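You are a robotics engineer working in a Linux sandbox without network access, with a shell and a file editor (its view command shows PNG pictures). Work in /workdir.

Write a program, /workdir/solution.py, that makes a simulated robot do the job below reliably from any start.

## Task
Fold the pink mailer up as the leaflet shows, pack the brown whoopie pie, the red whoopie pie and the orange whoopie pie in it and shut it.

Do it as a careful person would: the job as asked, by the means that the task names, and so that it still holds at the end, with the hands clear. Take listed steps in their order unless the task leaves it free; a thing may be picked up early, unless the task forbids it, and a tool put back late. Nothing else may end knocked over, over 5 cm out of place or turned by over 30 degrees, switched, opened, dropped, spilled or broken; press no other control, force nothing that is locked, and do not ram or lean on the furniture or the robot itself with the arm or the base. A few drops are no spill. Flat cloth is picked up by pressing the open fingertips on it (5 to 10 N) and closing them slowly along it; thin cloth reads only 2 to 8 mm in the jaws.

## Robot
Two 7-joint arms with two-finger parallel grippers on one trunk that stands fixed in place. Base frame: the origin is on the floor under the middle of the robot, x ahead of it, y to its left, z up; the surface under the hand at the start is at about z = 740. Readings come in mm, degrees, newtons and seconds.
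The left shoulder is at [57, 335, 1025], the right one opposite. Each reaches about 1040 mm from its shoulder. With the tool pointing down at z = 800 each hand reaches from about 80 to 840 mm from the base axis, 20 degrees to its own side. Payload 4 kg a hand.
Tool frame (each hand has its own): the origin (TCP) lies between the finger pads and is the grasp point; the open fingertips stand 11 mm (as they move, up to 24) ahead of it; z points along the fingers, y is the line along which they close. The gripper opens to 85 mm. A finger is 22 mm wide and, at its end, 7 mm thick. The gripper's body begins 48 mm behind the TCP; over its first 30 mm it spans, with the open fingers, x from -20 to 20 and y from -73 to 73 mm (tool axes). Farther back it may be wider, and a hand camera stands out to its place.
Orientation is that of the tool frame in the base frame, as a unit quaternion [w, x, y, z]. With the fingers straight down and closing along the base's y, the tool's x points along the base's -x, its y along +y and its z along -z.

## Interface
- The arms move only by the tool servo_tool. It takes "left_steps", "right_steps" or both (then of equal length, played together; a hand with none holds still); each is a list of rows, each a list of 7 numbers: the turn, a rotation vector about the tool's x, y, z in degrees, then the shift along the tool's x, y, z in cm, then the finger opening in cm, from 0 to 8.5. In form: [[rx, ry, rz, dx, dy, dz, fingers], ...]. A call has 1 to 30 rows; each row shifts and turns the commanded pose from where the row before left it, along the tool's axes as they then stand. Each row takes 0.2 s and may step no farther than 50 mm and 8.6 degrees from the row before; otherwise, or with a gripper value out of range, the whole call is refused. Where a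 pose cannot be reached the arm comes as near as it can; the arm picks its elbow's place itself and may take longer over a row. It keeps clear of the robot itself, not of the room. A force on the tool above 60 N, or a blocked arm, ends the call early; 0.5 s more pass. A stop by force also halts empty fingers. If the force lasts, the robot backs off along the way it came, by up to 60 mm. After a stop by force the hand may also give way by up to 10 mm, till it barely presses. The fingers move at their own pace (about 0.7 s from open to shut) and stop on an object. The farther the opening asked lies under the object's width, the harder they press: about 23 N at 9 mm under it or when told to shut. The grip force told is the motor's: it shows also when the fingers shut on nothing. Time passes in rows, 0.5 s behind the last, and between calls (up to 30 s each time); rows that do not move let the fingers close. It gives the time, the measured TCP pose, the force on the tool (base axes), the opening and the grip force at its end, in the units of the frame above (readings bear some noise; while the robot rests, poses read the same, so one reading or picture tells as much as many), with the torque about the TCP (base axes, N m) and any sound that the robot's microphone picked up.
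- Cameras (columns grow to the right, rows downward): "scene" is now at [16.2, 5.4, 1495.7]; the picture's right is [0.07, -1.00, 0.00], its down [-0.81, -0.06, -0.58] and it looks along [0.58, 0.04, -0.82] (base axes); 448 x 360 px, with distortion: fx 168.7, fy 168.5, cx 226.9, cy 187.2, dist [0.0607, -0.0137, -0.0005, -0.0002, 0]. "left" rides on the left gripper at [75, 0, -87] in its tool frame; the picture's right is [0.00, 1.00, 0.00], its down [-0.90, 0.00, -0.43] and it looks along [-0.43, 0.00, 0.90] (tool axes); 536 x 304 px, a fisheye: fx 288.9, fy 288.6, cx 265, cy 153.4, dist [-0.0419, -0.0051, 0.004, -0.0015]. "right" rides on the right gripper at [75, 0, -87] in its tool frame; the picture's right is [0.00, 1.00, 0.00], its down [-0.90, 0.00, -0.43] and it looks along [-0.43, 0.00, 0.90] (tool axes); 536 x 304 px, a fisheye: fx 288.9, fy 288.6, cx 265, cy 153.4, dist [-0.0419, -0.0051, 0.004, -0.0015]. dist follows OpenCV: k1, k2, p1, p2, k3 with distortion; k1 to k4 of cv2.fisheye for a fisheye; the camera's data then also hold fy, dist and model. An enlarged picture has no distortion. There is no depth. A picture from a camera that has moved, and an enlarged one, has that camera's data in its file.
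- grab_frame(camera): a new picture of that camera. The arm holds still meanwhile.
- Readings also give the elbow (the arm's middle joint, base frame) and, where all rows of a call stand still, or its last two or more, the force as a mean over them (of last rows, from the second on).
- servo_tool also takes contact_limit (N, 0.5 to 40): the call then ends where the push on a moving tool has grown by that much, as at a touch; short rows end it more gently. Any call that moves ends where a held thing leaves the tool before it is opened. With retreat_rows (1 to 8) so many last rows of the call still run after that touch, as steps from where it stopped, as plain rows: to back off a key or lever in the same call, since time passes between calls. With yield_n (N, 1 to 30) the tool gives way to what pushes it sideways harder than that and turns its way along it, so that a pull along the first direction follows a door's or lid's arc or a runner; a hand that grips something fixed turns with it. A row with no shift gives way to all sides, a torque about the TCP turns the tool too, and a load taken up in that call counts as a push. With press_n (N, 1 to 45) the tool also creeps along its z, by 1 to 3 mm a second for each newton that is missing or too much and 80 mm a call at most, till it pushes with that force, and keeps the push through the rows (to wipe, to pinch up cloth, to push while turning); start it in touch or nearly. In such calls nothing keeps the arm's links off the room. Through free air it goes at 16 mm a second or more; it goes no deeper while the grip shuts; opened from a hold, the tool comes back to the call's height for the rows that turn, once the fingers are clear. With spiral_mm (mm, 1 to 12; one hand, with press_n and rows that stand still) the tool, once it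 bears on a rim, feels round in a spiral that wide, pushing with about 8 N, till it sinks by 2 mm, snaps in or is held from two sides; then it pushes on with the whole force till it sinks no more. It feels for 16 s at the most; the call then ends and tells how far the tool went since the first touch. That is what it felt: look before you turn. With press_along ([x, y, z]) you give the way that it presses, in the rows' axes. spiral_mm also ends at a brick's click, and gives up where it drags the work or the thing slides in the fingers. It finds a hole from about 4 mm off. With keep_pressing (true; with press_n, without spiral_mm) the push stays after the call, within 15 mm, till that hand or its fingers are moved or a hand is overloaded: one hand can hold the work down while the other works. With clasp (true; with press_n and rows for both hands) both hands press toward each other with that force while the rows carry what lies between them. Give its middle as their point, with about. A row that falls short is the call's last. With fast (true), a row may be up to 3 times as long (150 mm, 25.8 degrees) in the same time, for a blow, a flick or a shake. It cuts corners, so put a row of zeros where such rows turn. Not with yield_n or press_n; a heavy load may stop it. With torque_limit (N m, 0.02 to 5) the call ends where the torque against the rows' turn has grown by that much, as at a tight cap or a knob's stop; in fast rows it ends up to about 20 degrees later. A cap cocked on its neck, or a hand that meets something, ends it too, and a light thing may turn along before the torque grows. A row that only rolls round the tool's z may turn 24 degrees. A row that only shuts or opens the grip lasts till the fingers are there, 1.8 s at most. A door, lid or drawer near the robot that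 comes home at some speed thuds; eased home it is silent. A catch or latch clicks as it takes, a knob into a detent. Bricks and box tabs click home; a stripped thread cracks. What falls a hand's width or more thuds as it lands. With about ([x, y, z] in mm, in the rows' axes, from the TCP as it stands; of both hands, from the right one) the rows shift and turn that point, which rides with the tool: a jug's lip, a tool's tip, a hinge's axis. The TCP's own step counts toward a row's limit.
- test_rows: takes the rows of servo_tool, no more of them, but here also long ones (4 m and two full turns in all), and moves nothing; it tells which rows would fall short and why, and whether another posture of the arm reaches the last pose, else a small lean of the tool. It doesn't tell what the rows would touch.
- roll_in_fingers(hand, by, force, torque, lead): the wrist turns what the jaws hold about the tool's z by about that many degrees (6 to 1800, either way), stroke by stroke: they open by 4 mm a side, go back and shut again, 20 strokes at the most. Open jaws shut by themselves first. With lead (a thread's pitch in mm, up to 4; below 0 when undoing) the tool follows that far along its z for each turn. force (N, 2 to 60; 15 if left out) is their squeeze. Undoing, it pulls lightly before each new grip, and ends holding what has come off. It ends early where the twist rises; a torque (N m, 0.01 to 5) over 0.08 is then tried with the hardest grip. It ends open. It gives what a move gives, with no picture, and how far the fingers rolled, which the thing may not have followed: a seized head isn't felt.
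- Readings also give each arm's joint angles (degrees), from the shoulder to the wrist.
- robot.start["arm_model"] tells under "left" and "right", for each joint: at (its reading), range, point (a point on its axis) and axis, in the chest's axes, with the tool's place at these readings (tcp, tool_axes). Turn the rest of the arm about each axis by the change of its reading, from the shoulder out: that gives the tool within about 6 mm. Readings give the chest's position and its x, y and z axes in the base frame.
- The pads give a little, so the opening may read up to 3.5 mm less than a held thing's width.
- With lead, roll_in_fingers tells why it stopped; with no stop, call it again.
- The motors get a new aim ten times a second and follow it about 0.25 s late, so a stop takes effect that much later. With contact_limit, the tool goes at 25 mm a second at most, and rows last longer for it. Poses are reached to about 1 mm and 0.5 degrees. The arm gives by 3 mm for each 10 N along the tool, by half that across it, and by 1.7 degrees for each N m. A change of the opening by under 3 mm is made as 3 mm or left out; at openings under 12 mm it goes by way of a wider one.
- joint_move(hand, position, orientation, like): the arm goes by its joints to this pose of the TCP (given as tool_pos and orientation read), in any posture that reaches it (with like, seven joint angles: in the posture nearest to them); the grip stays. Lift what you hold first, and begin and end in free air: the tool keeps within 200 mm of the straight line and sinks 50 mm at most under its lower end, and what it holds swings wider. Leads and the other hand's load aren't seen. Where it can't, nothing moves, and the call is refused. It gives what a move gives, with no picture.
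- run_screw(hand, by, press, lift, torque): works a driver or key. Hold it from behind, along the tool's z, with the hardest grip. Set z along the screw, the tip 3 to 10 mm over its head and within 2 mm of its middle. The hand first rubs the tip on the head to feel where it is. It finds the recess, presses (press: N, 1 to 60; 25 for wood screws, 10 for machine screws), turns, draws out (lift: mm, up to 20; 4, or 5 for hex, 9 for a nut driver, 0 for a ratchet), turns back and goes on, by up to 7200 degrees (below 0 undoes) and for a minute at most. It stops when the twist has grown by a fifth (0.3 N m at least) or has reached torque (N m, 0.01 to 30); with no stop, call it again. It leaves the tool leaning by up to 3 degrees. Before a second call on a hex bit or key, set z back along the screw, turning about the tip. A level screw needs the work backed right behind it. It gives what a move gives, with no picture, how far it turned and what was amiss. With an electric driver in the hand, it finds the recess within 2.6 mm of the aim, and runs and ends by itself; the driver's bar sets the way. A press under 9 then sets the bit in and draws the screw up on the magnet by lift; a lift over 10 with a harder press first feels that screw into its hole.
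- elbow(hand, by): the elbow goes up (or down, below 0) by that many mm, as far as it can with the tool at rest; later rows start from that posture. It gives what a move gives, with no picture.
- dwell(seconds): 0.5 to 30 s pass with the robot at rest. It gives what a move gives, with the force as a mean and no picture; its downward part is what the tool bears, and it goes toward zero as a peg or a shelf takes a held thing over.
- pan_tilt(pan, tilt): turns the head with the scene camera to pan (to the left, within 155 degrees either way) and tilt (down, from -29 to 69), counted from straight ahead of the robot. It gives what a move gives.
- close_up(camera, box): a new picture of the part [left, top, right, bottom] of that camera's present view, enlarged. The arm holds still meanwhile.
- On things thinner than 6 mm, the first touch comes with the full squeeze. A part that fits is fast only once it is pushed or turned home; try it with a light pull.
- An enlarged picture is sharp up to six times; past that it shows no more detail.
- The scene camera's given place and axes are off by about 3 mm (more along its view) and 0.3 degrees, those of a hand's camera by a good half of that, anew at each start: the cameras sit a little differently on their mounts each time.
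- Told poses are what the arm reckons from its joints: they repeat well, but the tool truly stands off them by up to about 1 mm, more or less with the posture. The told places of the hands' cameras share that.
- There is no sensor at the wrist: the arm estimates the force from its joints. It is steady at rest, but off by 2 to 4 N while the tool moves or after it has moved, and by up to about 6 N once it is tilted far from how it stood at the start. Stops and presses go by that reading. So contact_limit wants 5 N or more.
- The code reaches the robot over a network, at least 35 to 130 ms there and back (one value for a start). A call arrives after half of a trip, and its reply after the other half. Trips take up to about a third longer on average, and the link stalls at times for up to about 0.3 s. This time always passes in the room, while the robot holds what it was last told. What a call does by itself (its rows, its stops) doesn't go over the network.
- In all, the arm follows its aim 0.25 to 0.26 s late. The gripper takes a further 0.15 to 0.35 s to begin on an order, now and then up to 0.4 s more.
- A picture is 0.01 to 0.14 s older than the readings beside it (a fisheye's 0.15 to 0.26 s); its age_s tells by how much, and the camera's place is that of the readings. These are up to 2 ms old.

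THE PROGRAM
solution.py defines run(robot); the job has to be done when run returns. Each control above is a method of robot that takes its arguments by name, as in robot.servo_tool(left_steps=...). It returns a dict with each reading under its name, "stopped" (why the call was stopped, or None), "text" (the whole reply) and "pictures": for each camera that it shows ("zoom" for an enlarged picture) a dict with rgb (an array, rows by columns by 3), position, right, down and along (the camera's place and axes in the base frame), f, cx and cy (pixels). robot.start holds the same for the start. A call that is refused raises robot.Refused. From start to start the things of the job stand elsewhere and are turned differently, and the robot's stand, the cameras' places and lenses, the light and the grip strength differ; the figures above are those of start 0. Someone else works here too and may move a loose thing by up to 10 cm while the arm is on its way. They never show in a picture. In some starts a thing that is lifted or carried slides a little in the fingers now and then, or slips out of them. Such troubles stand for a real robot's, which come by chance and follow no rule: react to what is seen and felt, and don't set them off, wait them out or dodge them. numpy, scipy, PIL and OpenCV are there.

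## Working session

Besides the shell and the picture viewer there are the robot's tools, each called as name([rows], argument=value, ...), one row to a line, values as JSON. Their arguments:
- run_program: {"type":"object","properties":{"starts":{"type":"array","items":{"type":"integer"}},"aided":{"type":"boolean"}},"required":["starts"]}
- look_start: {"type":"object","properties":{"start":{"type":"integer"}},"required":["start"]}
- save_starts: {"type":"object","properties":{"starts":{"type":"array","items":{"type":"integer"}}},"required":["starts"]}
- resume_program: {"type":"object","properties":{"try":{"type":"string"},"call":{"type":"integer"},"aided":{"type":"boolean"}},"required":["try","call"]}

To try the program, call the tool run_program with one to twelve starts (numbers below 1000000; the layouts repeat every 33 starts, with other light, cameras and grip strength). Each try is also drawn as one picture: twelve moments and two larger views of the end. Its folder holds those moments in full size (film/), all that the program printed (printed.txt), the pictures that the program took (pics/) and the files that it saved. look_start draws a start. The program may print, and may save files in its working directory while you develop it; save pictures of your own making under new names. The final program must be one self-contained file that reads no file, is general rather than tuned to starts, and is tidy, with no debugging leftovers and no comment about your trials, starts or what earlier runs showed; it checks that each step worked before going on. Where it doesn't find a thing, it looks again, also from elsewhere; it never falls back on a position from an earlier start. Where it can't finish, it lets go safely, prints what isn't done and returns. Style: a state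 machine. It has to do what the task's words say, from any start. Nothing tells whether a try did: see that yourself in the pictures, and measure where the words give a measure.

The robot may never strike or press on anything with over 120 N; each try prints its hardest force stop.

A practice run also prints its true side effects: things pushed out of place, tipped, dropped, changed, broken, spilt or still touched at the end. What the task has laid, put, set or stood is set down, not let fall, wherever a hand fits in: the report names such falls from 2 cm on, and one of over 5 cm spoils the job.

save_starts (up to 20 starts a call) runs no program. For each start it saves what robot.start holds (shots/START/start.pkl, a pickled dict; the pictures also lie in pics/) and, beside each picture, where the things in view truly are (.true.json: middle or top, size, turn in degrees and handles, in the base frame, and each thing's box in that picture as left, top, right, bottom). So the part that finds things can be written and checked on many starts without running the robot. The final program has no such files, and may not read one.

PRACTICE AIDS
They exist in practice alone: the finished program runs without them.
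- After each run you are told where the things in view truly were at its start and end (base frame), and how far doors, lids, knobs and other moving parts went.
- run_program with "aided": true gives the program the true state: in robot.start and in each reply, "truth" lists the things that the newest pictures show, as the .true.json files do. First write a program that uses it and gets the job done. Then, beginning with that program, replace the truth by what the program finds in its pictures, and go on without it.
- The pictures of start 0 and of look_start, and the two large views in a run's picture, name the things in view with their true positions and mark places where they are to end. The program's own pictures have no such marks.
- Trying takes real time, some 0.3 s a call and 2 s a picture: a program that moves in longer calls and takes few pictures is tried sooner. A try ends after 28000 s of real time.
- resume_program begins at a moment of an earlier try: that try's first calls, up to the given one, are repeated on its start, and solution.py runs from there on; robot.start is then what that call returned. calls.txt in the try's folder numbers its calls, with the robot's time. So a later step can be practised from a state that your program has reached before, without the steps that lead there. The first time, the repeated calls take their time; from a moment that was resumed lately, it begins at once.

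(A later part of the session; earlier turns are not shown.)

```bash
cd /workdir && cat src/a_head.py src/b_model.py src/c_vision.py
```

```text
"""Fold the pink mailer, pack the three whoopie pies in it and shut it.

The program is a state machine (see Job.STATES). Every state first looks at the mailer, then works on
it with one hand while the other holds it, and then checks what came of it.

Units are mm, degrees, newtons and seconds. The mailer's frame has its origin on the table under the
middle of the floor panel, X to its right, Y toward the lid and Z up.
"""
import cv2
import numpy as np
from scipy.spatial.transform import Rotation

LEFT, RIGHT = "left", "right"
HANDS = (LEFT, RIGHT)
SIDE = {LEFT: -1, RIGHT: 1}
OTHER = {LEFT: RIGHT, RIGHT: LEFT}
TABLE_HEIGHT = 740.0


class Trouble(Exception):
    """A step did not come out as it should."""


def vec(*values):
    return np.array(values, float)


def sin(degrees):
    return np.sin(np.radians(degrees))


def cos(degrees):
    return np.cos(np.radians(degrees))


def unit(v):
    return v / (np.linalg.norm(v, axis=-1, keepdims=True) + 1e-12)


def wrap(degrees):
    return (degrees + 180) % 360 - 180


def rotation(vector):
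    """Matrix of a rotation vector given in degrees."""
    return cv2.Rodrigues(np.radians(np.asarray(vector, float)))[0]


def turn_z(degrees):
    return rotation((0, 0, degrees))


EX, EY, EZ = np.eye(3)


# ---------------------------------------------------------------------------------------------------
# The mailer: flat panels joined by creases
# ---------------------------------------------------------------------------------------------------

HALF_CARD = 1.5


def arc_points(centre, radius, angles):
    return [(centre[0] + radius * cos(a), centre[1] + radius * sin(a)) for a in angles]


def die_line():
    """Each panel's parent and outline in the flat blank. The crease runs from the last point to the first."""
    flap = [(87.5, 209)] + arc_points((67.5, 240.7), 20, range(0, 91, 30))
    notch = arc_points((0, -109.5), 11, range(0, 181, 30))
    panels = {
        "floor": (None, [(-103.3, -51.5), (103.3, -51.5), (103.3, 51.5), (-103.3, 51.5)]),
        "front": ("floor", [(100, -51.5), (100, -109.5), *notch, (-100, -109.5), (-100, -51.5)]),
        "back": ("floor", [(100, 51.5), (100, 109.7), (-100, 109.7), (-100, 51.5)]),
        "lid": ("back", [(92.5, 109.7), (92.5, 209), (-92.5, 209), (-92.5, 109.7)]),
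        "flap": ("lid", flap + [(-x, y) for x, y in flap[::-1]]),
    }
    ear = [(100, 55), (147.5, 55), (147.5, 91.5), (121, 106.3), (100, 107.7)]
    for hand in HANDS:
        halves = {
            "outer": ("floor", [(103.3, -53), (161.3, -53), (161.3, 53), (103.3, 53)]),
            "top": (hand + " outer", [(161.3, -49), (168, -49), (168, 49), (161.3, 49)]),
            "inner": (hand + " top", [(168, -49), (224.7, -46), (224.7, -9), (227, -9), (227, 9), (224.7, 9),
                                      (224.7, 46), (168, 49)]),
            "front ear": ("front", [(x, -y) for x, y in ear]),
            "back ear": ("back", ear),
            "wing": ("lid", [(92, 112), (106, 116), (118, 124), (130, 137), (141, 156), (141, 185), (92, 203)]),
        }
        for name, (parent, outline) in halves.items():
            panels[hand + " " + name] = (parent, [(SIDE[hand] * x, y) for x, y in outline])
    return {name: (parent, np.array(outline, float)) for name, (parent, outline) in panels.items()}


class Pattern:
    """The blank's panels, with points along their cut edges and creases."""

    CORNER = vec(-240, -120)
    SPACING = 6.0

    def __init__(self):
        panels = die_line()
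        self.names = list(panels)
        self.parent = [parent and self.names.index(parent) for parent, _ in panels.values()]
        self.outline = [outline for _, outline in panels.values()]
        self.masks = np.zeros((len(panels), 400, 480), np.uint8)
        self.pivot, self.axis = [], []
        for mask, outline in zip(self.masks, self.outline):
            cv2.fillPoly(mask, [np.round((outline - self.CORNER) * 8).astype(np.int32)], 1, shift=3)
            axis = unit(vec(*(outline[0] - outline[-1]), 0))
            away = vec(*(outline.mean(0) - outline[0]), 0)
            self.pivot.append(vec(*outline[0], HALF_CARD))
            self.axis.append(axis * np.sign(np.cross(axis, away)[2]))
        rows = [row for k in range(len(panels)) for row in self.border(k)]
        self.panel, self.point, self.outward, self.creased = (np.array(column) for column in zip(*rows))
        self.along = np.cross(EZ, self.outward)

    def border(self, k):
        """Points round panel k, leaving out those on the creases of the panels that hang on it."""
        outline = self.outline[k]
        sense = np.sign(cv2.contourArea(outline.astype(np.float32), oriented=True))
        children = [j for j, parent in enumerate(self.parent) if parent == k]
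        for i, (a, b) in enumerate(zip(outline, np.roll(outline, -1, 0))):
            outward = sense * np.cross(unit(vec(*(b - a), 0)), EZ)
            creased = k > 0 and i == len(outline) - 1
            count = int(np.linalg.norm(b - a) / self.SPACING + 0.3)
            for share in (np.arange(count) + 0.5) / max(count, 1):
                point = vec(*(a + share * (b - a)), HALF_CARD)
                if not any(self.covers(j, point + reach * outward) for j in children for reach in (1, 3)):
                    yield k, point, outward, creased

    def covers(self, k, points):
        cell = np.clip(np.round(points[..., :2] - self.CORNER), 0, (479, 399)).astype(int)
        return self.masks[k][cell[..., 1], cell[..., 0]] > 0

    def family(self, name):
        """Numbers of a panel and of all that hang on it."""
        members = [self.names.index(name)]
        for k, parent in enumerate(self.parent):
            if parent in members:
                members.append(k)
        return members


PATTERN = Pattern()


class Mailer:
    """Where the mailer stands and how far each crease is folded."""

    def __init__(self, x, y, yaw, z, folds=None):
        self.x, self.y, self.yaw, self.z = x, y, yaw, z
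        self.folds = dict.fromkeys(PATTERN.names[1:], 0.0) if folds is None else dict(folds)

    def moved(self, x, y, yaw):
        return Mailer(x, y, yaw, self.z, self.folds)

    def changed(self, steps):
        """A copy with steps added to x, y, yaw or folds."""
        copy = self.moved(self.x + steps.get("x", 0), self.y + steps.get("y", 0), self.yaw + steps.get("yaw", 0))
        for name in steps.keys() & copy.folds.keys():
            copy.folds[name] += steps[name]
        return copy

    @property
    def origin(self):
        return vec(self.x, self.y, self.z)

    @property
    def axes(self):
        return turn_z(self.yaw)

    def world(self, points):
        return self.origin + np.asarray(points, float) @ self.axes.T

    def local(self, points):
        return (np.asarray(points, float) - self.origin) @ self.axes

    def frames(self):
        """Rotations and shifts that take each panel from the flat blank to the base frame."""
        turns, shifts = [self.axes], [self.origin]
        for k, name in enumerate(PATTERN.names[1:], 1):
            fold, pivot, parent = rotation(PATTERN.axis[k] * self.folds[name]), PATTERN.pivot[k], PATTERN.parent[k]
            turns.append(turns[parent] @ fold)
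            shifts.append(turns[parent] @ (pivot - fold @ pivot) + shifts[parent])
        return np.array(turns), np.array(shifts)

    def place(self, panels, points):
        """Base-frame places of points of the flat blank."""
        turns, shifts = self.frames()
        return np.einsum("nij,nj->ni", turns[panels], points) + shifts[panels]

    def first_hit(self, eye, targets, skip=None):
        """Distance from the eye to the first panel on the way through each target."""
        rays = unit(targets - eye)
        nearest = np.full(len(rays), np.inf)
        for k, (turn, shift) in enumerate(zip(*self.frames())):
            start, ways = (eye - shift) @ turn, rays @ turn
            reach = (HALF_CARD - start[2]) / (ways[:, 2] + 1e-9)
            hit = (reach > 0) & PATTERN.covers(k, start + reach[:, None] * ways)
            if skip is not None:
                hit &= skip != k
            nearest = np.where(hit, np.minimum(nearest, reach), nearest)
        return nearest


# ---------------------------------------------------------------------------------------------------
# Pictures, and fitting the mailer to them
# ---------------------------------------------------------------------------------------------------

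PINK = 0.22  # (red + blue) / 2 over green, less one, of the card once the table is made grey


def table_colour(rgb):
    """The commonest bright, nearly grey colour of a picture."""
    pixels = cv2.blur(rgb.astype(np.float32), (5, 5))[::2, ::2].reshape(-1, 3) + 1
    tint = np.log(pixels[:, (0, 2)] / pixels[:, 1:2])
    usable = (pixels[:, 1] > 0.6 * np.percentile(pixels[:, 1], 95)) & (np.abs(tint).max(1) < 0.25)
    if usable.sum() < 100:
        return vec(180, 180, 180)
    pixels, tint = pixels[usable], tint[usable]
    counts, reds, blues = np.histogram2d(*tint.T, bins=50, range=[(-0.25, 0.25)] * 2)
    i, j = np.unravel_index(cv2.GaussianBlur(counts, (0, 0), 1.2).argmax(), counts.shape)
    return np.median(pixels[np.abs(tint - (reds[i], blues[j])).max(1) < 0.04], axis=0)


class Camera:
    """What is learnt of a camera: its colour cast and how it sits on its mount."""

    def __init__(self, name):
        self.name = name
        self.grey = None
        self.error = np.zeros(6)  # shift (mm) and turn (degrees) in the camera's own axes
        self.doubt = vec(3, 3, 5, 0.3, 0.3, 0.3) * (1 if name == "scene" else 0.6)


class View:
    """One picture with its camera's place."""

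    def __init__(self, picture, camera):
        if camera.grey is None:
            camera.grey = table_colour(picture["rgb"])
        self.camera, self.picture = camera, picture
        self.rgb = (picture["rgb"] / camera.grey).astype(np.float32)
        self.size = vec(*self.rgb.shape[1::-1])
        self.focal = vec(picture["f"], picture.get("fy", picture["f"]))
        self.centre = vec(picture["cx"], picture["cy"]) - 0.5
        self.told_axes = np.column_stack([picture[key] for key in ("right", "down", "along")])
        smooth = cv2.GaussianBlur(self.rgb, (0, 0), 0.7)
        self.magenta = (smooth[..., 0] + smooth[..., 2]) / 2 - smooth[..., 1]
        self.green = smooth[..., 1] + 0.04
        self.pinkness = self.magenta / self.green / PINK

    @property
    def eye(self):
        return self.picture["position"] + self.told_axes @ self.camera.error[:3]

    @property
    def axes(self):
        return self.told_axes @ rotation(self.camera.error[3:])

    def distort(self, q):
        """Picture coordinates, over the focal length, of directions in the camera's axes."""
        model, k = self.picture.get("model"), self.picture.get("dist")
        if model == "fisheye":
            radius = np.linalg.norm(q[..., :2], axis=-1, keepdims=True) + 1e-9
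            angle = np.minimum(np.arctan2(radius, q[..., 2:]), 1.5)
            return q[..., :2] / radius * angle * np.polyval([*k[::-1], 1], angle ** 2)
        flat = q[..., :2] / np.maximum(q[..., 2:], 1e-3)
        if model != "radial":
            return flat
        a, b = flat[..., 0], flat[..., 1]
        square = np.minimum(a * a + b * b, 4)
        gain = np.polyval([k[4], k[1], k[0], 1], square)
        return np.stack([a * gain + 2 * k[2] * a * b + k[3] * (square + 2 * a * a),
                         b * gain + k[2] * (square + 2 * b * b) + 2 * k[3] * a * b], -1)

    def project(self, points):
        return self.distort((points - self.eye) @ self.axes) * self.focal + self.centre

    def rays(self, pixels):
        """Base-frame directions through pixels."""
        wanted = (np.asarray(pixels, float) - self.centre) / self.focal
        guess = wanted.copy()
        for _ in range(12):
            radius = np.linalg.norm(guess, axis=-1, keepdims=True) + 1e-9
            depth = radius / np.tan(radius) if self.picture.get("model") == "fisheye" else np.ones_like(radius)
            q = np.concatenate([guess, depth], -1)
            guess = guess + 0.9 * (wanted - self.distort(q))
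        return unit(q) @ self.axes.T

    def on_level(self, pixels, height):
        rays = self.rays(pixels)
        return self.eye + rays * (height - self.eye[2]) / np.minimum(rays[..., 2:], -1e-3)

    def shows(self, pixels, margin=3):
        return ((pixels > margin) & (pixels < self.size - 1 - margin)).all(-1)

    @staticmethod
    def sample(layer, pixels):
        flat = pixels.reshape(-1, 2).astype(np.float32)
        padded = np.zeros((-(-max(len(flat), 1) // 1024) * 1024, 2), np.float32)
        padded[:len(flat)] = np.clip(flat, -1e4, 1e4)
        values = cv2.remap(layer, padded.reshape(-1, 1024, 2), None, cv2.INTER_LINEAR)
        return values.reshape(-1, *layer.shape[2:])[:len(flat)].reshape(pixels.shape[:-1] + layer.shape[2:])


class Edges:
    """The points of the mailer at which a view should show pink on one side only."""

    def __init__(self, view, mailer, panels=None):
        chosen = np.ones(len(PATTERN.panel), bool) if panels is None else np.isin(PATTERN.panel, panels)
        panel, creased = PATTERN.panel[chosen], PATTERN.creased[chosen]
        turns, eye = mailer.frames()[0][panel], view.eye
        middle = mailer.place(panel, PATTERN.point[chosen])
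        outward, along = (np.einsum("nij,nj->ni", turns, v[chosen]) for v in (PATTERN.outward, PATTERN.along))
        sight, normal = unit(eye - middle), turns[:, :, 2]
        across = unit(np.cross(along, sight))
        across *= np.sign((across * outward).sum(1))[:, None]
        facing = (normal * sight).sum(1)
        offset = HALF_CARD * np.where(creased[:, None], across, np.sign(facing)[:, None] * normal)
        place = middle + offset
        distance = np.linalg.norm(place - eye, axis=1)
        pixel = view.project(place)
        band = ~creased & ((outward * sight).sum(1) > 0.55)  # the corrugated cut edge is turned to the camera
        clear = np.isinf(mailer.first_hit(eye, place + 2 * across))
        clear &= np.isinf(mailer.first_hit(eye, place + 4 * across))
        valid = view.shows(pixel) & (np.abs(facing) > 0.15) & (band | clear)
        for shift in (-3, 2.5):
            valid &= mailer.first_hit(eye, place + shift * across, panel) > distance - 3
        self.view, self.panel = view, panel[valid]
        self.point = (PATTERN.point[chosen] + np.einsum("nij,ni->nj", turns, offset))[valid]
        self.pixel = pixel[valid]
        self.tangent = view.project((place + along)[valid]) - self.pixel
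        step = view.project((place + across)[valid]) - self.pixel
        normal = unit(self.tangent[:, ::-1] * (1, -1))
        scale = (normal * step).sum(1)
        self.normal, self.scale = normal * np.sign(scale)[:, None], np.abs(scale)  # scale: pixels per mm

    def measure(self, reach):
        """Look up to reach mm to either side of each point for the end of the pink."""
        view = self.view
        pitch = np.maximum(0.5, self.scale / 3)[:, None]
        half = int(np.ceil(reach * (self.scale[:, None] / pitch).max(initial=1))) + 4
        shifts = np.arange(-half, half + 1) * pitch
        pixels = self.pixel[:, None] + shifts[..., None] * self.normal[:, None]
        lanes = pixels + vec(-2, -1, 0, 1, 2)[:, None, None, None] * self.tangent[:, None]
        magenta, green = (view.sample(layer, lanes).mean(0) for layer in (view.magenta, view.green))
        inside, outside = magenta[:, :-8], np.minimum(magenta[:, 8:], magenta[:, 7:-1])
        fall = magenta[:, 3:-5] - magenta[:, 5:-3]
        gap = shifts[:, 4:-4] / self.scale[:, None]
        good = (inside > 0.45 * PINK * green[:, :-8]) & (outside < 0.5 * inside) & (fall > 0.2 * inside)
        good &= (np.abs(gap) < reach) & view.shows(pixels[:, :-8], 0) & view.shows(pixels[:, 8:], 0)
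        good &= (fall >= np.roll(fall, 1, 1)) & (fall > np.roll(fall, -1, 1))
        best = np.where(good, np.abs(gap), np.inf).argmin(1)
        rows = np.arange(len(best))
        before, peak, after = (fall[rows, np.clip(best + k, 0, fall.shape[1] - 1)] for k in (-1, 0, 1))
        fine = np.clip(0.5 * (before - after) / np.minimum(before - 2 * peak + after, -1e-6), -1, 1)
        self.found = good[rows, best]
        self.seen = self.pixel + (shifts[rows, best + 4] + fine * pitch[:, 0])[:, None] * self.normal
        return self

    def misses(self, mailer):
        """How far outside the model's edges the seen edges lie, in mm."""
        pixel = self.view.project(mailer.place(self.panel, self.point))
        return (((self.seen - pixel) * self.normal).sum(1) / self.scale)[self.found]

    def noise(self):
        return np.hypot(0.45, 0.3 / self.scale[self.found])


def fit(views, mailer, doubts, reaches=(9, 5, 3, 2), panels=None, cameras=()):
    """Adjust the mailer's figures named in doubts, and the cameras' mounts, till its edges match the views.

    Returns the mailer and how uncertain each figure remains.
    """
    names = list(doubts)
    prior = np.concatenate([[doubts[name] for name in names], *(camera.doubt for camera in cameras)])
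    state = np.concatenate([np.zeros(len(names)), *(camera.error for camera in cameras)])

    def apply(values):
        for k, camera in enumerate(cameras):
            camera.error = values[len(names) + 6 * k:][:6].copy()
        return mailer.changed(dict(zip(names, values)))

    def misses(values):
        model = apply(values)
        return np.concatenate([e.misses(model) for e in edges])

    for reach in reaches:
        model = apply(state)
        edges = [Edges(view, model, panels).measure(reach) for view in views]
        noise = np.concatenate([e.noise() for e in edges])
        miss = misses(state)
        slopes = np.column_stack([(miss - misses(state + 0.05 * step)) / 0.05 for step in np.eye(len(state))])
        step = np.zeros(len(state))
        for width in np.geomspace(reach, 0.25 * reach, 6):
            weight = 0.25 / noise ** 2 / (1 + ((miss - slopes @ step) / np.maximum(width, 1.5 * noise)) ** 2) ** 2
            information = slopes.T @ (slopes * weight[:, None]) + np.diag(prior ** -2.0)
            step = np.linalg.solve(information, slopes.T @ (weight * miss) - state / prior ** 2)
        state = state + step
    return apply(state), dict(zip(names, np.sqrt(np.diag(np.linalg.inv(information)))))


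def agreement(views, mailer, panels=None, reach=1.8):
    """How many edge points are seen where the model has them, and how many are in view."""
    edges = [Edges(view, mailer, panels).measure(reach) for view in views]
    return sum(int(e.found.sum()) for e in edges), sum(len(e.found) for e in edges)


def search(view, mailer, span, turn):
    """The place, within span mm and turn degrees of the mailer's, where its shape best covers the pink."""
    pink = cv2.GaussianBlur(np.clip(2 * view.pinkness - 1, -1, 1).astype(np.float32), (0, 0), 1.0)
    pink[view.green < 0.2] *= 0.3
    pink = np.pad(pink[1:-1, 1:-1], 1)
    best = mailer
    for pitch, notch in ((12, 6), (4, 2)):
        frames = best.frames()[0][PATTERN.panel]
        border = best.place(PATTERN.panel, PATTERN.point)
        outward = np.einsum("nij,nj->ni", frames, PATTERN.outward)
        inner, outer = border - 1.2 * pitch * outward, border + 1.2 * pitch * outward
        free = np.isinf(best.first_hit(view.eye, outer))
        inner, outer = (best.local(points[free][::2]) for points in (inner, outer))
        steps = np.arange(-(span // pitch), span // pitch + 1) * pitch
        shifts = np.stack(np.meshgrid(steps, steps, 0), -1).reshape(-1, 1, 3)
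        top, centre = -np.inf, best
        for yaw in centre.yaw + np.arange(-(turn // notch), turn // notch + 1) * notch:
            turned = centre.moved(centre.x, centre.y, yaw)
            inside, outside = (view.sample(pink, view.project(turned.world(points) + shifts))
                               for points in (inner, outer))
            scores = (np.minimum(inside, -outside) + 0.5 * (inside - outside)).mean(1)
            if scores.max() > top:
                top, best = scores.max(), turned.moved(*(turned.origin + shifts[scores.argmax(), 0])[:2], yaw)
        span, turn = 12, 6
    return best
```

```bash
cd /workdir && cat src/d_table.py src/d_z_pies.py src/e_arms.py src/f_eyes.py
```

```text
# ---------------------------------------------------------------------------------------------------
# The table, and where the mailer can go on it
# ---------------------------------------------------------------------------------------------------

BENCH_X, BENCH_Y = 505, -170  # where both hands reach all round the box
BALANCE = vec(0, 52, 0)  # the flat blank's centre of mass


def table_edge(view, height, inward, offsets, stations):
    """The line along which the bright table top ends, as its inward normal and its offset, or None."""
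    best = (0.04, None)
    for angle in np.arange(-8, 8.1, 0.5):
        normal = turn_z(angle) @ inward
        line = offsets[:, None, None] * normal + stations[:, None] * np.cross(EZ, normal) + height * EZ
        pixels = np.array([view.project(line + depth * normal) for depth in (-3, 4, 20)])
        outside, rim, top = np.log(view.sample(view.green, pixels) + 1e-3)
        drop = np.minimum(np.minimum(rim, top) - outside, 0.5) - np.minimum(2 * np.abs(rim - top), 0.5)
        bare = (top > -0.6) & (view.sample(view.pinkness, pixels[1:]).max(0) < 0.4) & view.shows(pixels[0])
        scores = np.where(bare, np.maximum(drop, 0), 0).mean(1)
        if scores.max() > best[0]:
            best = (scores.max(), (normal, offsets[scores.argmax()]))
    return best[1]


class Table:
    """The table seen from above: its near edges and how far each spot lies from what stands on it."""

    CORNER = vec(200, -600)
    CELLS = (220, 260)
    CELL = 4.0

    def __init__(self, view, mailer):
        self.front = table_edge(view, mailer.z, EX, np.arange(260, 620, 1.5), np.arange(-400, 150, 10))
        if self.front is None:
            raise Trouble("the table's front edge is not to be seen")
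        self.right = table_edge(view, mailer.z, EY, np.arange(-580, -200, 2), -self.front[1] - np.arange(20, 440, 8))
        cells = np.stack(np.meshgrid(*map(np.arange, self.CELLS)), -1)
        spots = np.dstack([self.CORNER + self.CELL * cells, np.full(cells.shape[:2], mailer.z)])
        pixels = view.project(spots)
        colour = np.log(cv2.GaussianBlur(view.sample(view.rgb, pixels), (0, 0), 0.8) + 0.05)
        contrast = cv2.morphologyEx(colour, cv2.MORPH_GRADIENT, np.ones((3, 3))).max(-1)
        card = np.isfinite(mailer.first_hit(view.eye, spots.reshape(-1, 3))).reshape(contrast.shape)
        ignored = (cv2.dilate(card.astype(np.uint8), np.ones((7, 7))) > 0) | (self.margin(spots) < 20)
        taken = ((contrast > 0.14) & view.shows(pixels) & ~ignored).astype(np.uint8)
        _, labels, stats, _ = cv2.connectedComponentsWithStats(taken)
        taken &= stats[labels, cv2.CC_STAT_AREA] > 60
        taken = cv2.morphologyEx(taken, cv2.MORPH_CLOSE, cv2.getStructuringElement(cv2.MORPH_ELLIPSE, (15, 15)))
        outside, inside = (cv2.distanceTransform(mask, cv2.DIST_L2, 5) for mask in (1 - taken, taken))
        self.distances = (np.minimum(outside, 100) - inside + 1) * self.CELL

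    def margin(self, points):
        """How far points lie inside the table's edges."""
        return np.min([points @ normal - offset for normal, offset in filter(None, (self.front, self.right))], 0)

    def room(self, points):
        """How far points lie from the nearest thing on the table; below zero within it."""
        cells = (points[..., :2] - self.CORNER) / self.CELL
        return View.sample(self.distances, np.clip(cells, 0, vec(*self.CELLS) - 1))

    def crowding(self, mailer, xs, ys):
        """How deep things reach into a rectangle of the mailer's frame."""
        spots = np.stack(np.meshgrid(np.linspace(*xs, 24), np.linspace(*ys, 24), 0), -1).reshape(-1, 3)
        return max(0.0, -float(self.room(mailer.world(spots)).min()))

    def square_place(self, mailer, inset, y):
        """The mailer with its front to the table's edge and its middle inset mm from it."""
        normal, offset = self.front
        x = (offset + inset - y * normal[1]) / normal[0]
        return mailer.moved(x, y, np.degrees(np.arctan2(normal[1], normal[0])) - 90)

    def bench_inset(self):
        """How far from the edge the box stands once its front wall is up."""
        return max(85, BENCH_X - self.front[1])

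    def folding_place(self, mailer):
        """Where the blank lies with its front wall over the edge and the hands have most room round it."""
        def cost(y):
            first, later = (self.square_place(mailer, inset, y) for inset in (52, self.bench_inset()))
            return (self.crowding(first, (-160, 160), (0, 280)) + self.crowding(first, (-245, 245), (-100, 120))
                    + self.crowding(later, (-270, 270), (-140, 140)) + self.crowding(later, (-160, 160), (0, 200))
                    + 0.4 * self.crowding(later, (-330, -270), (-130, 130))
                    + max(0, -self.margin(first.world((130, 0, 0)))) + 0.1 * abs(y - BENCH_Y))

        return self.square_place(mailer, 52, min(np.arange(-330, -100, 5), key=cost))

    def route(self, start, goal):
        """Places of the flat blank that slide it to a spot with room, turn it there and slide it to the goal."""
        first, last = (vec(*mailer.world(BALANCE)[:2], mailer.yaw) for mailer in (start, goal))
        rim = (PATTERN.point[~PATTERN.creased][::4] - BALANCE)[:, :2] @ (1, 1j)
        spots = np.stack(np.meshgrid(np.arange(-40, 241, 20), np.arange(-200, 201, 20)), -1).reshape(-1, 2)
        spots = np.vstack([first[:2], last[:2] + spots])
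        turn = wrap(goal.yaw - start.yaw)
        corners = np.array([(first, (*spot, first[2]), (*spot, first[2] + angle), (*last[:2], first[2] + angle))
                            for spot in spots for angle in (turn, turn - 360 * np.sign(turn))])
        lengths = np.linalg.norm(np.diff(corners, axis=1) * (1, 1, 3), axis=2)
        places = np.linspace(corners[:, :-1], corners[:, 1:], 24, axis=2)
        points = (places[..., :2] @ (1, 1j))[..., None] + np.exp(1j * np.radians(places[..., 2:])) * rim
        squeeze = np.maximum(0, 25 - self.room(np.stack([points.real, points.imag], -1))).max(-1)
        margin = self.margin(places * (1, 1, 0))
        risk = squeeze ** 2 + np.maximum(0, 85 - margin) ** 2 + np.maximum(0, 180 - margin)
        best = ((40 + risk).mean(2) * lengths).sum(1).argmin()
        legs = zip(corners[best], corners[best, 1:], lengths[best])
        way = np.vstack([first] + [np.linspace(a, b, int(length / 6) + 2)[1:] for a, b, length in legs if length])
        return [start.moved(*(vec(x, y, 0) - turn_z(yaw) @ BALANCE)[:2], yaw) for x, y, yaw in way]


# ---------------------------------------------------------------------------------------------------
# The pies: each has a round, pale sticker on its top
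# ---------------------------------------------------------------------------------------------------

PIE_HEIGHT = 33.0
BOARD_HEIGHT = 10.0
STICKER_RADIUS = 14.5
PIE_TINTS = {"brown": (0.24, -0.08, -0.3), "red": (0.59, -0.01, -0.31), "orange": (0.41, -0.4, -0.16)}


def find_pies(view, centre, span, cell=1.0):
    """The stickers on the level of centre and within span mm of it, by the name of the pie's colour."""
    steps = np.arange(-span - 24, span + 24, cell)
    spots = np.stack(np.meshgrid(steps, steps, 0), -1)[:, :, 0] + centre
    pixels = view.project(spots)
    colour = np.log(view.sample(view.rgb, pixels) + 0.04)
    offsets = np.arange(-int(22 / cell), int(22 / cell) + 1) * cell
    plane = offsets + 1j * offsets[:, None]
    disc, ring = abs(plane) < STICKER_RADIUS, (abs(plane) > STICKER_RADIUS + 1) & (abs(plane) < 21)
    sector = np.floor(np.angle(plane) / np.pi * 3) % 6

    def mean(mask):
        return cv2.filter2D(colour[..., 2], -1, (mask / mask.sum()).astype(np.float32))

    rim = disc & (abs(plane) > 7)
    contrast = np.min([mean(rim & (sector == k)) - mean(ring & (sector == k)) for k in range(6)], 0)
    score = np.where(view.shows(pixels) & (mean(disc) > -0.75), contrast + mean(disc) - mean(ring), 0)
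    peaks = (score == cv2.dilate(score, np.ones(disc.shape))) & (contrast > 0.2) & (score > 0.6)
    best = dict.fromkeys(PIE_TINTS, (0.0, None))
    for spot, strength in zip(spots[peaks], score[peaks]):
        tint = pie_tint(view, spot)
        misfit, name = min((np.linalg.norm(tint - usual), name) for name, usual in PIE_TINTS.items())
        merit = strength * (1 - (misfit / 0.3) ** 2) - 0.4
        if merit > best[name][0]:
            best[name] = (merit, spot)
    return {name: spot for name, (_, spot) in best.items() if spot is not None}


def pie_tint(view, sticker):
    """The colour of the dome round a sticker, on the side toward the camera: its hue and brightness."""
    near = unit((view.eye - sticker) * (1, 1, 0))
    dome = [sticker + radius * turn_z(angle) @ near - drop * EZ
            for angle in range(-100, 101, 10) for radius, drop in ((20, 2.5), (23, 4.5))]
    red, green, blue = np.log(view.sample(view.rgb, view.project(np.array(dome))) + 0.02).T
    return np.median([red - green, blue - green, 0.3 * green], 1)


def crossing(views, points):
    """Where the views' lines of sight through the points meet, and by how much they miss."""
    sights = [unit(point - view.eye) for view, point in zip(views, points)]
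    across = [np.eye(3) - np.outer(sight, sight) for sight in sights]
    point = np.linalg.solve(sum(across), sum(a @ view.eye for a, view in zip(across, views)))
    return point, max(np.linalg.norm(a @ (point - view.eye)) for a, view in zip(across, views))


# ---------------------------------------------------------------------------------------------------
# The arms
#
# A pose is [x, y, z of the fingertips' middle, lean toward x, lean toward y, heading, opening]. The
# lean is the way the hand's body stands off the vertical; the heading is where its camera sits.
# ---------------------------------------------------------------------------------------------------

LOWEST_HEADING = {LEFT: -215, RIGHT: -145}  # from here the wrist can turn once round
WRIST_LENGTH = 309.5
SHORTEST_ARM, LONGEST_ARM = 262.0, 724.0  # from the shoulder to the wrist
MOST_ROWS = 30
ELBOW_UP = [-70, 5, -58, 108, 4, 70, 100]


def tip_offset(opening):
    """How far the fingertips stand ahead of the TCP."""
    return np.sqrt(57.5 ** 2 - (opening / 2 - 5.7) ** 2) - 33.2


def swing(lean):
    return rotation((-lean[1], lean[0], 0))


def tool_frame(pose):
    axes = swing(pose[3:5]) @ turn_z(pose[5]) @ np.diag([1.0, -1.0, -1.0])
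    return pose[:3] - axes[:, 2] * tip_offset(pose[6]), axes


def usable_heading(hand, heading):
    return (heading - LOWEST_HEADING[hand]) % 360 + LOWEST_HEADING[hand]


def pose_of(hand, tip, back, camera_side, opening):
    """The pose whose body lies along back from the fingertips, with the tool's x toward camera_side."""
    lean = unit(back[:2]) * np.degrees(np.arctan2(np.hypot(*back[:2]), back[2]))
    side = swing(lean).T @ camera_side
    return vec(*tip, *lean, usable_heading(hand, np.degrees(np.arctan2(side[1], side[0]))), opening)


def raised(pose, height, opening=None):
    return vec(*pose[:2], pose[2] + height, *pose[3:6], pose[6] if opening is None else opening)


class Arms:
    """Moves the hands along ways of poses and keeps the latest readings."""

    def __init__(self, robot):
        self.robot = robot
        self.reading = robot.start
        self.heard = ""
        chest, axes = vec(*robot.start["chest position"]), np.array(robot.start["chest axes"])
        self.shoulder = {hand: chest + robot.start["arm_model"][hand]["point"][1] @ axes for hand in HANDS}
        self.aim = {}
        for hand in HANDS:
            self.adopt(hand)

    def take(self, reply):
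        self.reading = reply
        self.heard += " ".join(line for line in reply["text"].splitlines() if line.startswith("heard"))
        return reply

    def axes(self, hand):
        w, x, y, z = self.reading[hand + "_orientation"]
        return Rotation.from_quat([x, y, z, w]).as_matrix()

    def opening(self, hand):
        return self.reading[hand + "_width"]

    def tip(self, hand):
        return self.reading[hand + "_tool_pos"] + self.axes(hand)[:, 2] * tip_offset(self.opening(hand))

    def force(self, hand):
        return vec(*self.reading[hand + "_contact_force"])

    def adopt(self, hand):
        """Take the measured pose as the one from which the next rows count."""
        last = self.aim.get(hand)
        opening = min(self.opening(hand), 85) if last is None else last[6]
        axes = self.axes(hand)
        tip = self.reading[hand + "_tool_pos"] + axes[:, 2] * tip_offset(opening)
        pose = pose_of(hand, tip, -axes[:, 2], axes[:, 0], opening)
        if last is not None:
            pose[5] = last[5] + wrap(pose[5] - last[5])
        self.aim[hand] = pose

    def stretch(self, hand, pose):
        """Distance of the wrist from the shoulder."""
        position, axes = tool_frame(pose)
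        return np.linalg.norm(position - WRIST_LENGTH * axes[:, 2] - self.shoulder[hand])

    def within_reach(self, hand, pose):
        """The pose, swung about the fingertips as far as the arm's length asks for."""
        for _ in range(35):
            stretch = self.stretch(hand, pose)
            if SHORTEST_ARM <= stretch <= LONGEST_ARM:
                break
            axes = tool_frame(pose)[1]
            pivot = unit(np.cross(self.shoulder[hand] - pose[:3], axes[:, 2]))
            axes = rotation(pivot if stretch > LONGEST_ARM else -pivot) @ axes
            swung = pose_of(hand, pose[:3], -axes[:, 2], axes[:, 0], pose[6])
            swung[5] = pose[5] + wrap(swung[5] - pose[5])
            pose = swung
        return pose

    def subdivide(self, ways, step, turn):
        """The poses of all rows; the hands reach the points of their ways together."""
        poses = {hand: [self.aim[hand]] for hand in ways}
        for k in range(max(len(way) for way in ways.values())):
            legs = {hand: (poses[hand][-1], way[min(k, len(way) - 1)]) for hand, way in ways.items()}
            needs = [1]
            for start, end in legs.values():
                change = end - start
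                needs += [np.linalg.norm(change[:3]) / step, (np.hypot(*change[3:5]) + abs(change[5])) / turn,
                          np.linalg.norm(tool_frame(end)[0] - tool_frame(start)[0]) / 45]
            count = int(np.ceil(max(needs) - 1e-6))
            for hand, (start, end) in legs.items():
                poses[hand] += list(np.linspace(start, end, count + 1)[1:])
        return {hand: way[1:] for hand, way in poses.items()}

    def rows(self, hand, poses):
        rows = []
        position, axes = tool_frame(self.aim[hand])
        for pose in poses:
            next_position, next_axes = tool_frame(pose)
            turn = Rotation.from_matrix(axes.T @ next_axes).as_rotvec(degrees=True)
            rows.append([float(v) for v in (*turn, *(axes.T @ (next_position - position) / 10), pose[6] / 10)])
            position, axes = next_position, next_axes
        return rows

    def move(self, ways, step=45, turn=8, carrying=False, **options):
        """Follow the ways, at most step mm and turn degrees a row. Tells whether the move ended early."""
        poses = self.subdivide({hand: [self.within_reach(hand, pose) for pose in way] for hand, way in ways.items()},
                               step, turn)
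        while any(poses.values()):
            steps = {hand + "_steps": self.rows(hand, way[:MOST_ROWS]) for hand, way in poses.items()}
            reply = self.take(self.robot.servo_tool(**steps, **options))
            for hand, way in poses.items():
                self.aim[hand] = way[:MOST_ROWS][-1]
            short = "out of reach" in reply["text"]
            if short or reply["stopped"] or "press_n" in options:
                for hand in poses:
                    self.adopt(hand)
            if short:
                raise Trouble("a pose is out of reach")
            done = MOST_ROWS
            if reply["stopped"]:
                let_slip = "left the tool" in reply["text"]
                if carrying if let_slip else "contact_limit" in options:
                    return True
                if not let_slip:
                    raise Trouble("a hand met something: " + reply["stopped"])
                done = int(reply["text"].partition("stopped in row ")[2].split()[0].strip(":"))
            poses = {hand: way[done:] for hand, way in poses.items()}
            if reply["stopped"] and any(poses.values()):
                poses = self.subdivide(poses, step, turn)
        return False

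    def travel(self, ways, **options):
        """A move that ends in free air, where the measured pose is the commanded one."""
        ended_early = self.move(ways, **options)
        for hand in ways:
            self.adopt(hand)
        return ended_early

    def touch(self, hand, pose):
        """Go slowly toward the pose till the hand meets something. Returns the fingertips' place, or None."""
        return self.tip(hand) if self.move({hand: [pose]}, step=4, contact_limit=6) else None

    def press_down(self, hand, force):
        """Bear down, and keep doing so till the hand is moved again."""
        down = [float(v) for v in self.axes(hand).T @ -EZ]
        self.move({hand: [self.aim[hand]] * 6}, press_n=force, keep_pressing=True, press_along=down)

    def wait(self, seconds):
        self.take(self.robot.dwell(seconds=seconds))

    def change_posture(self, hand, pose):
        """Go to the pose by the joints, ending with the elbow up."""
        position, axes = tool_frame(pose)
        x, y, z, w = Rotation.from_matrix(axes).as_quat()
        self.take(self.robot.joint_move(hand=hand, position=[float(v) for v in position],
                                        orientation=[float(v) for v in (w, x, y, z)], like=ELBOW_UP))
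        self.aim[hand][5] = pose[5]
        self.adopt(hand)


class Eyes:
    """Takes pictures with the three cameras."""

    def __init__(self, robot):
        self.robot = robot
        self.cameras = {name: Camera(name) for name in ("scene", *HANDS)}
        for hand in HANDS:
            self.cameras[hand].grey = table_colour(robot.start["pictures"][hand]["rgb"])
        self.overview = None

    def turn_head(self, pan, tilt):
        self.robot.pan_tilt(pan=pan, tilt=tilt)
        self.overview = View(self.robot.grab_frame(camera="scene")["pictures"]["scene"], Camera("scene"))

    def from_hand(self, hand):
        return View(self.robot.grab_frame(camera=hand)["pictures"][hand], self.cameras[hand])

    def from_head(self, points):
        """The head camera's picture, enlarged till the points just fit in."""
        pixels = np.clip(self.overview.project(np.asarray(points, float)), 0, self.overview.size - 1)
        box = [int(v) for v in (*pixels.min(0), *pixels.max(0) + 1)]
        return View(self.robot.close_up(camera="scene", box=box)["pictures"]["zoom"], self.cameras["scene"])

    def on_mailer(self, mailer, border=25):
        points = mailer.place(PATTERN.panel, PATTERN.point)
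        return self.from_head(np.vstack([points + (dx, dy, 0) for dx in (-border, border) for dy in (-border, border)]))
```

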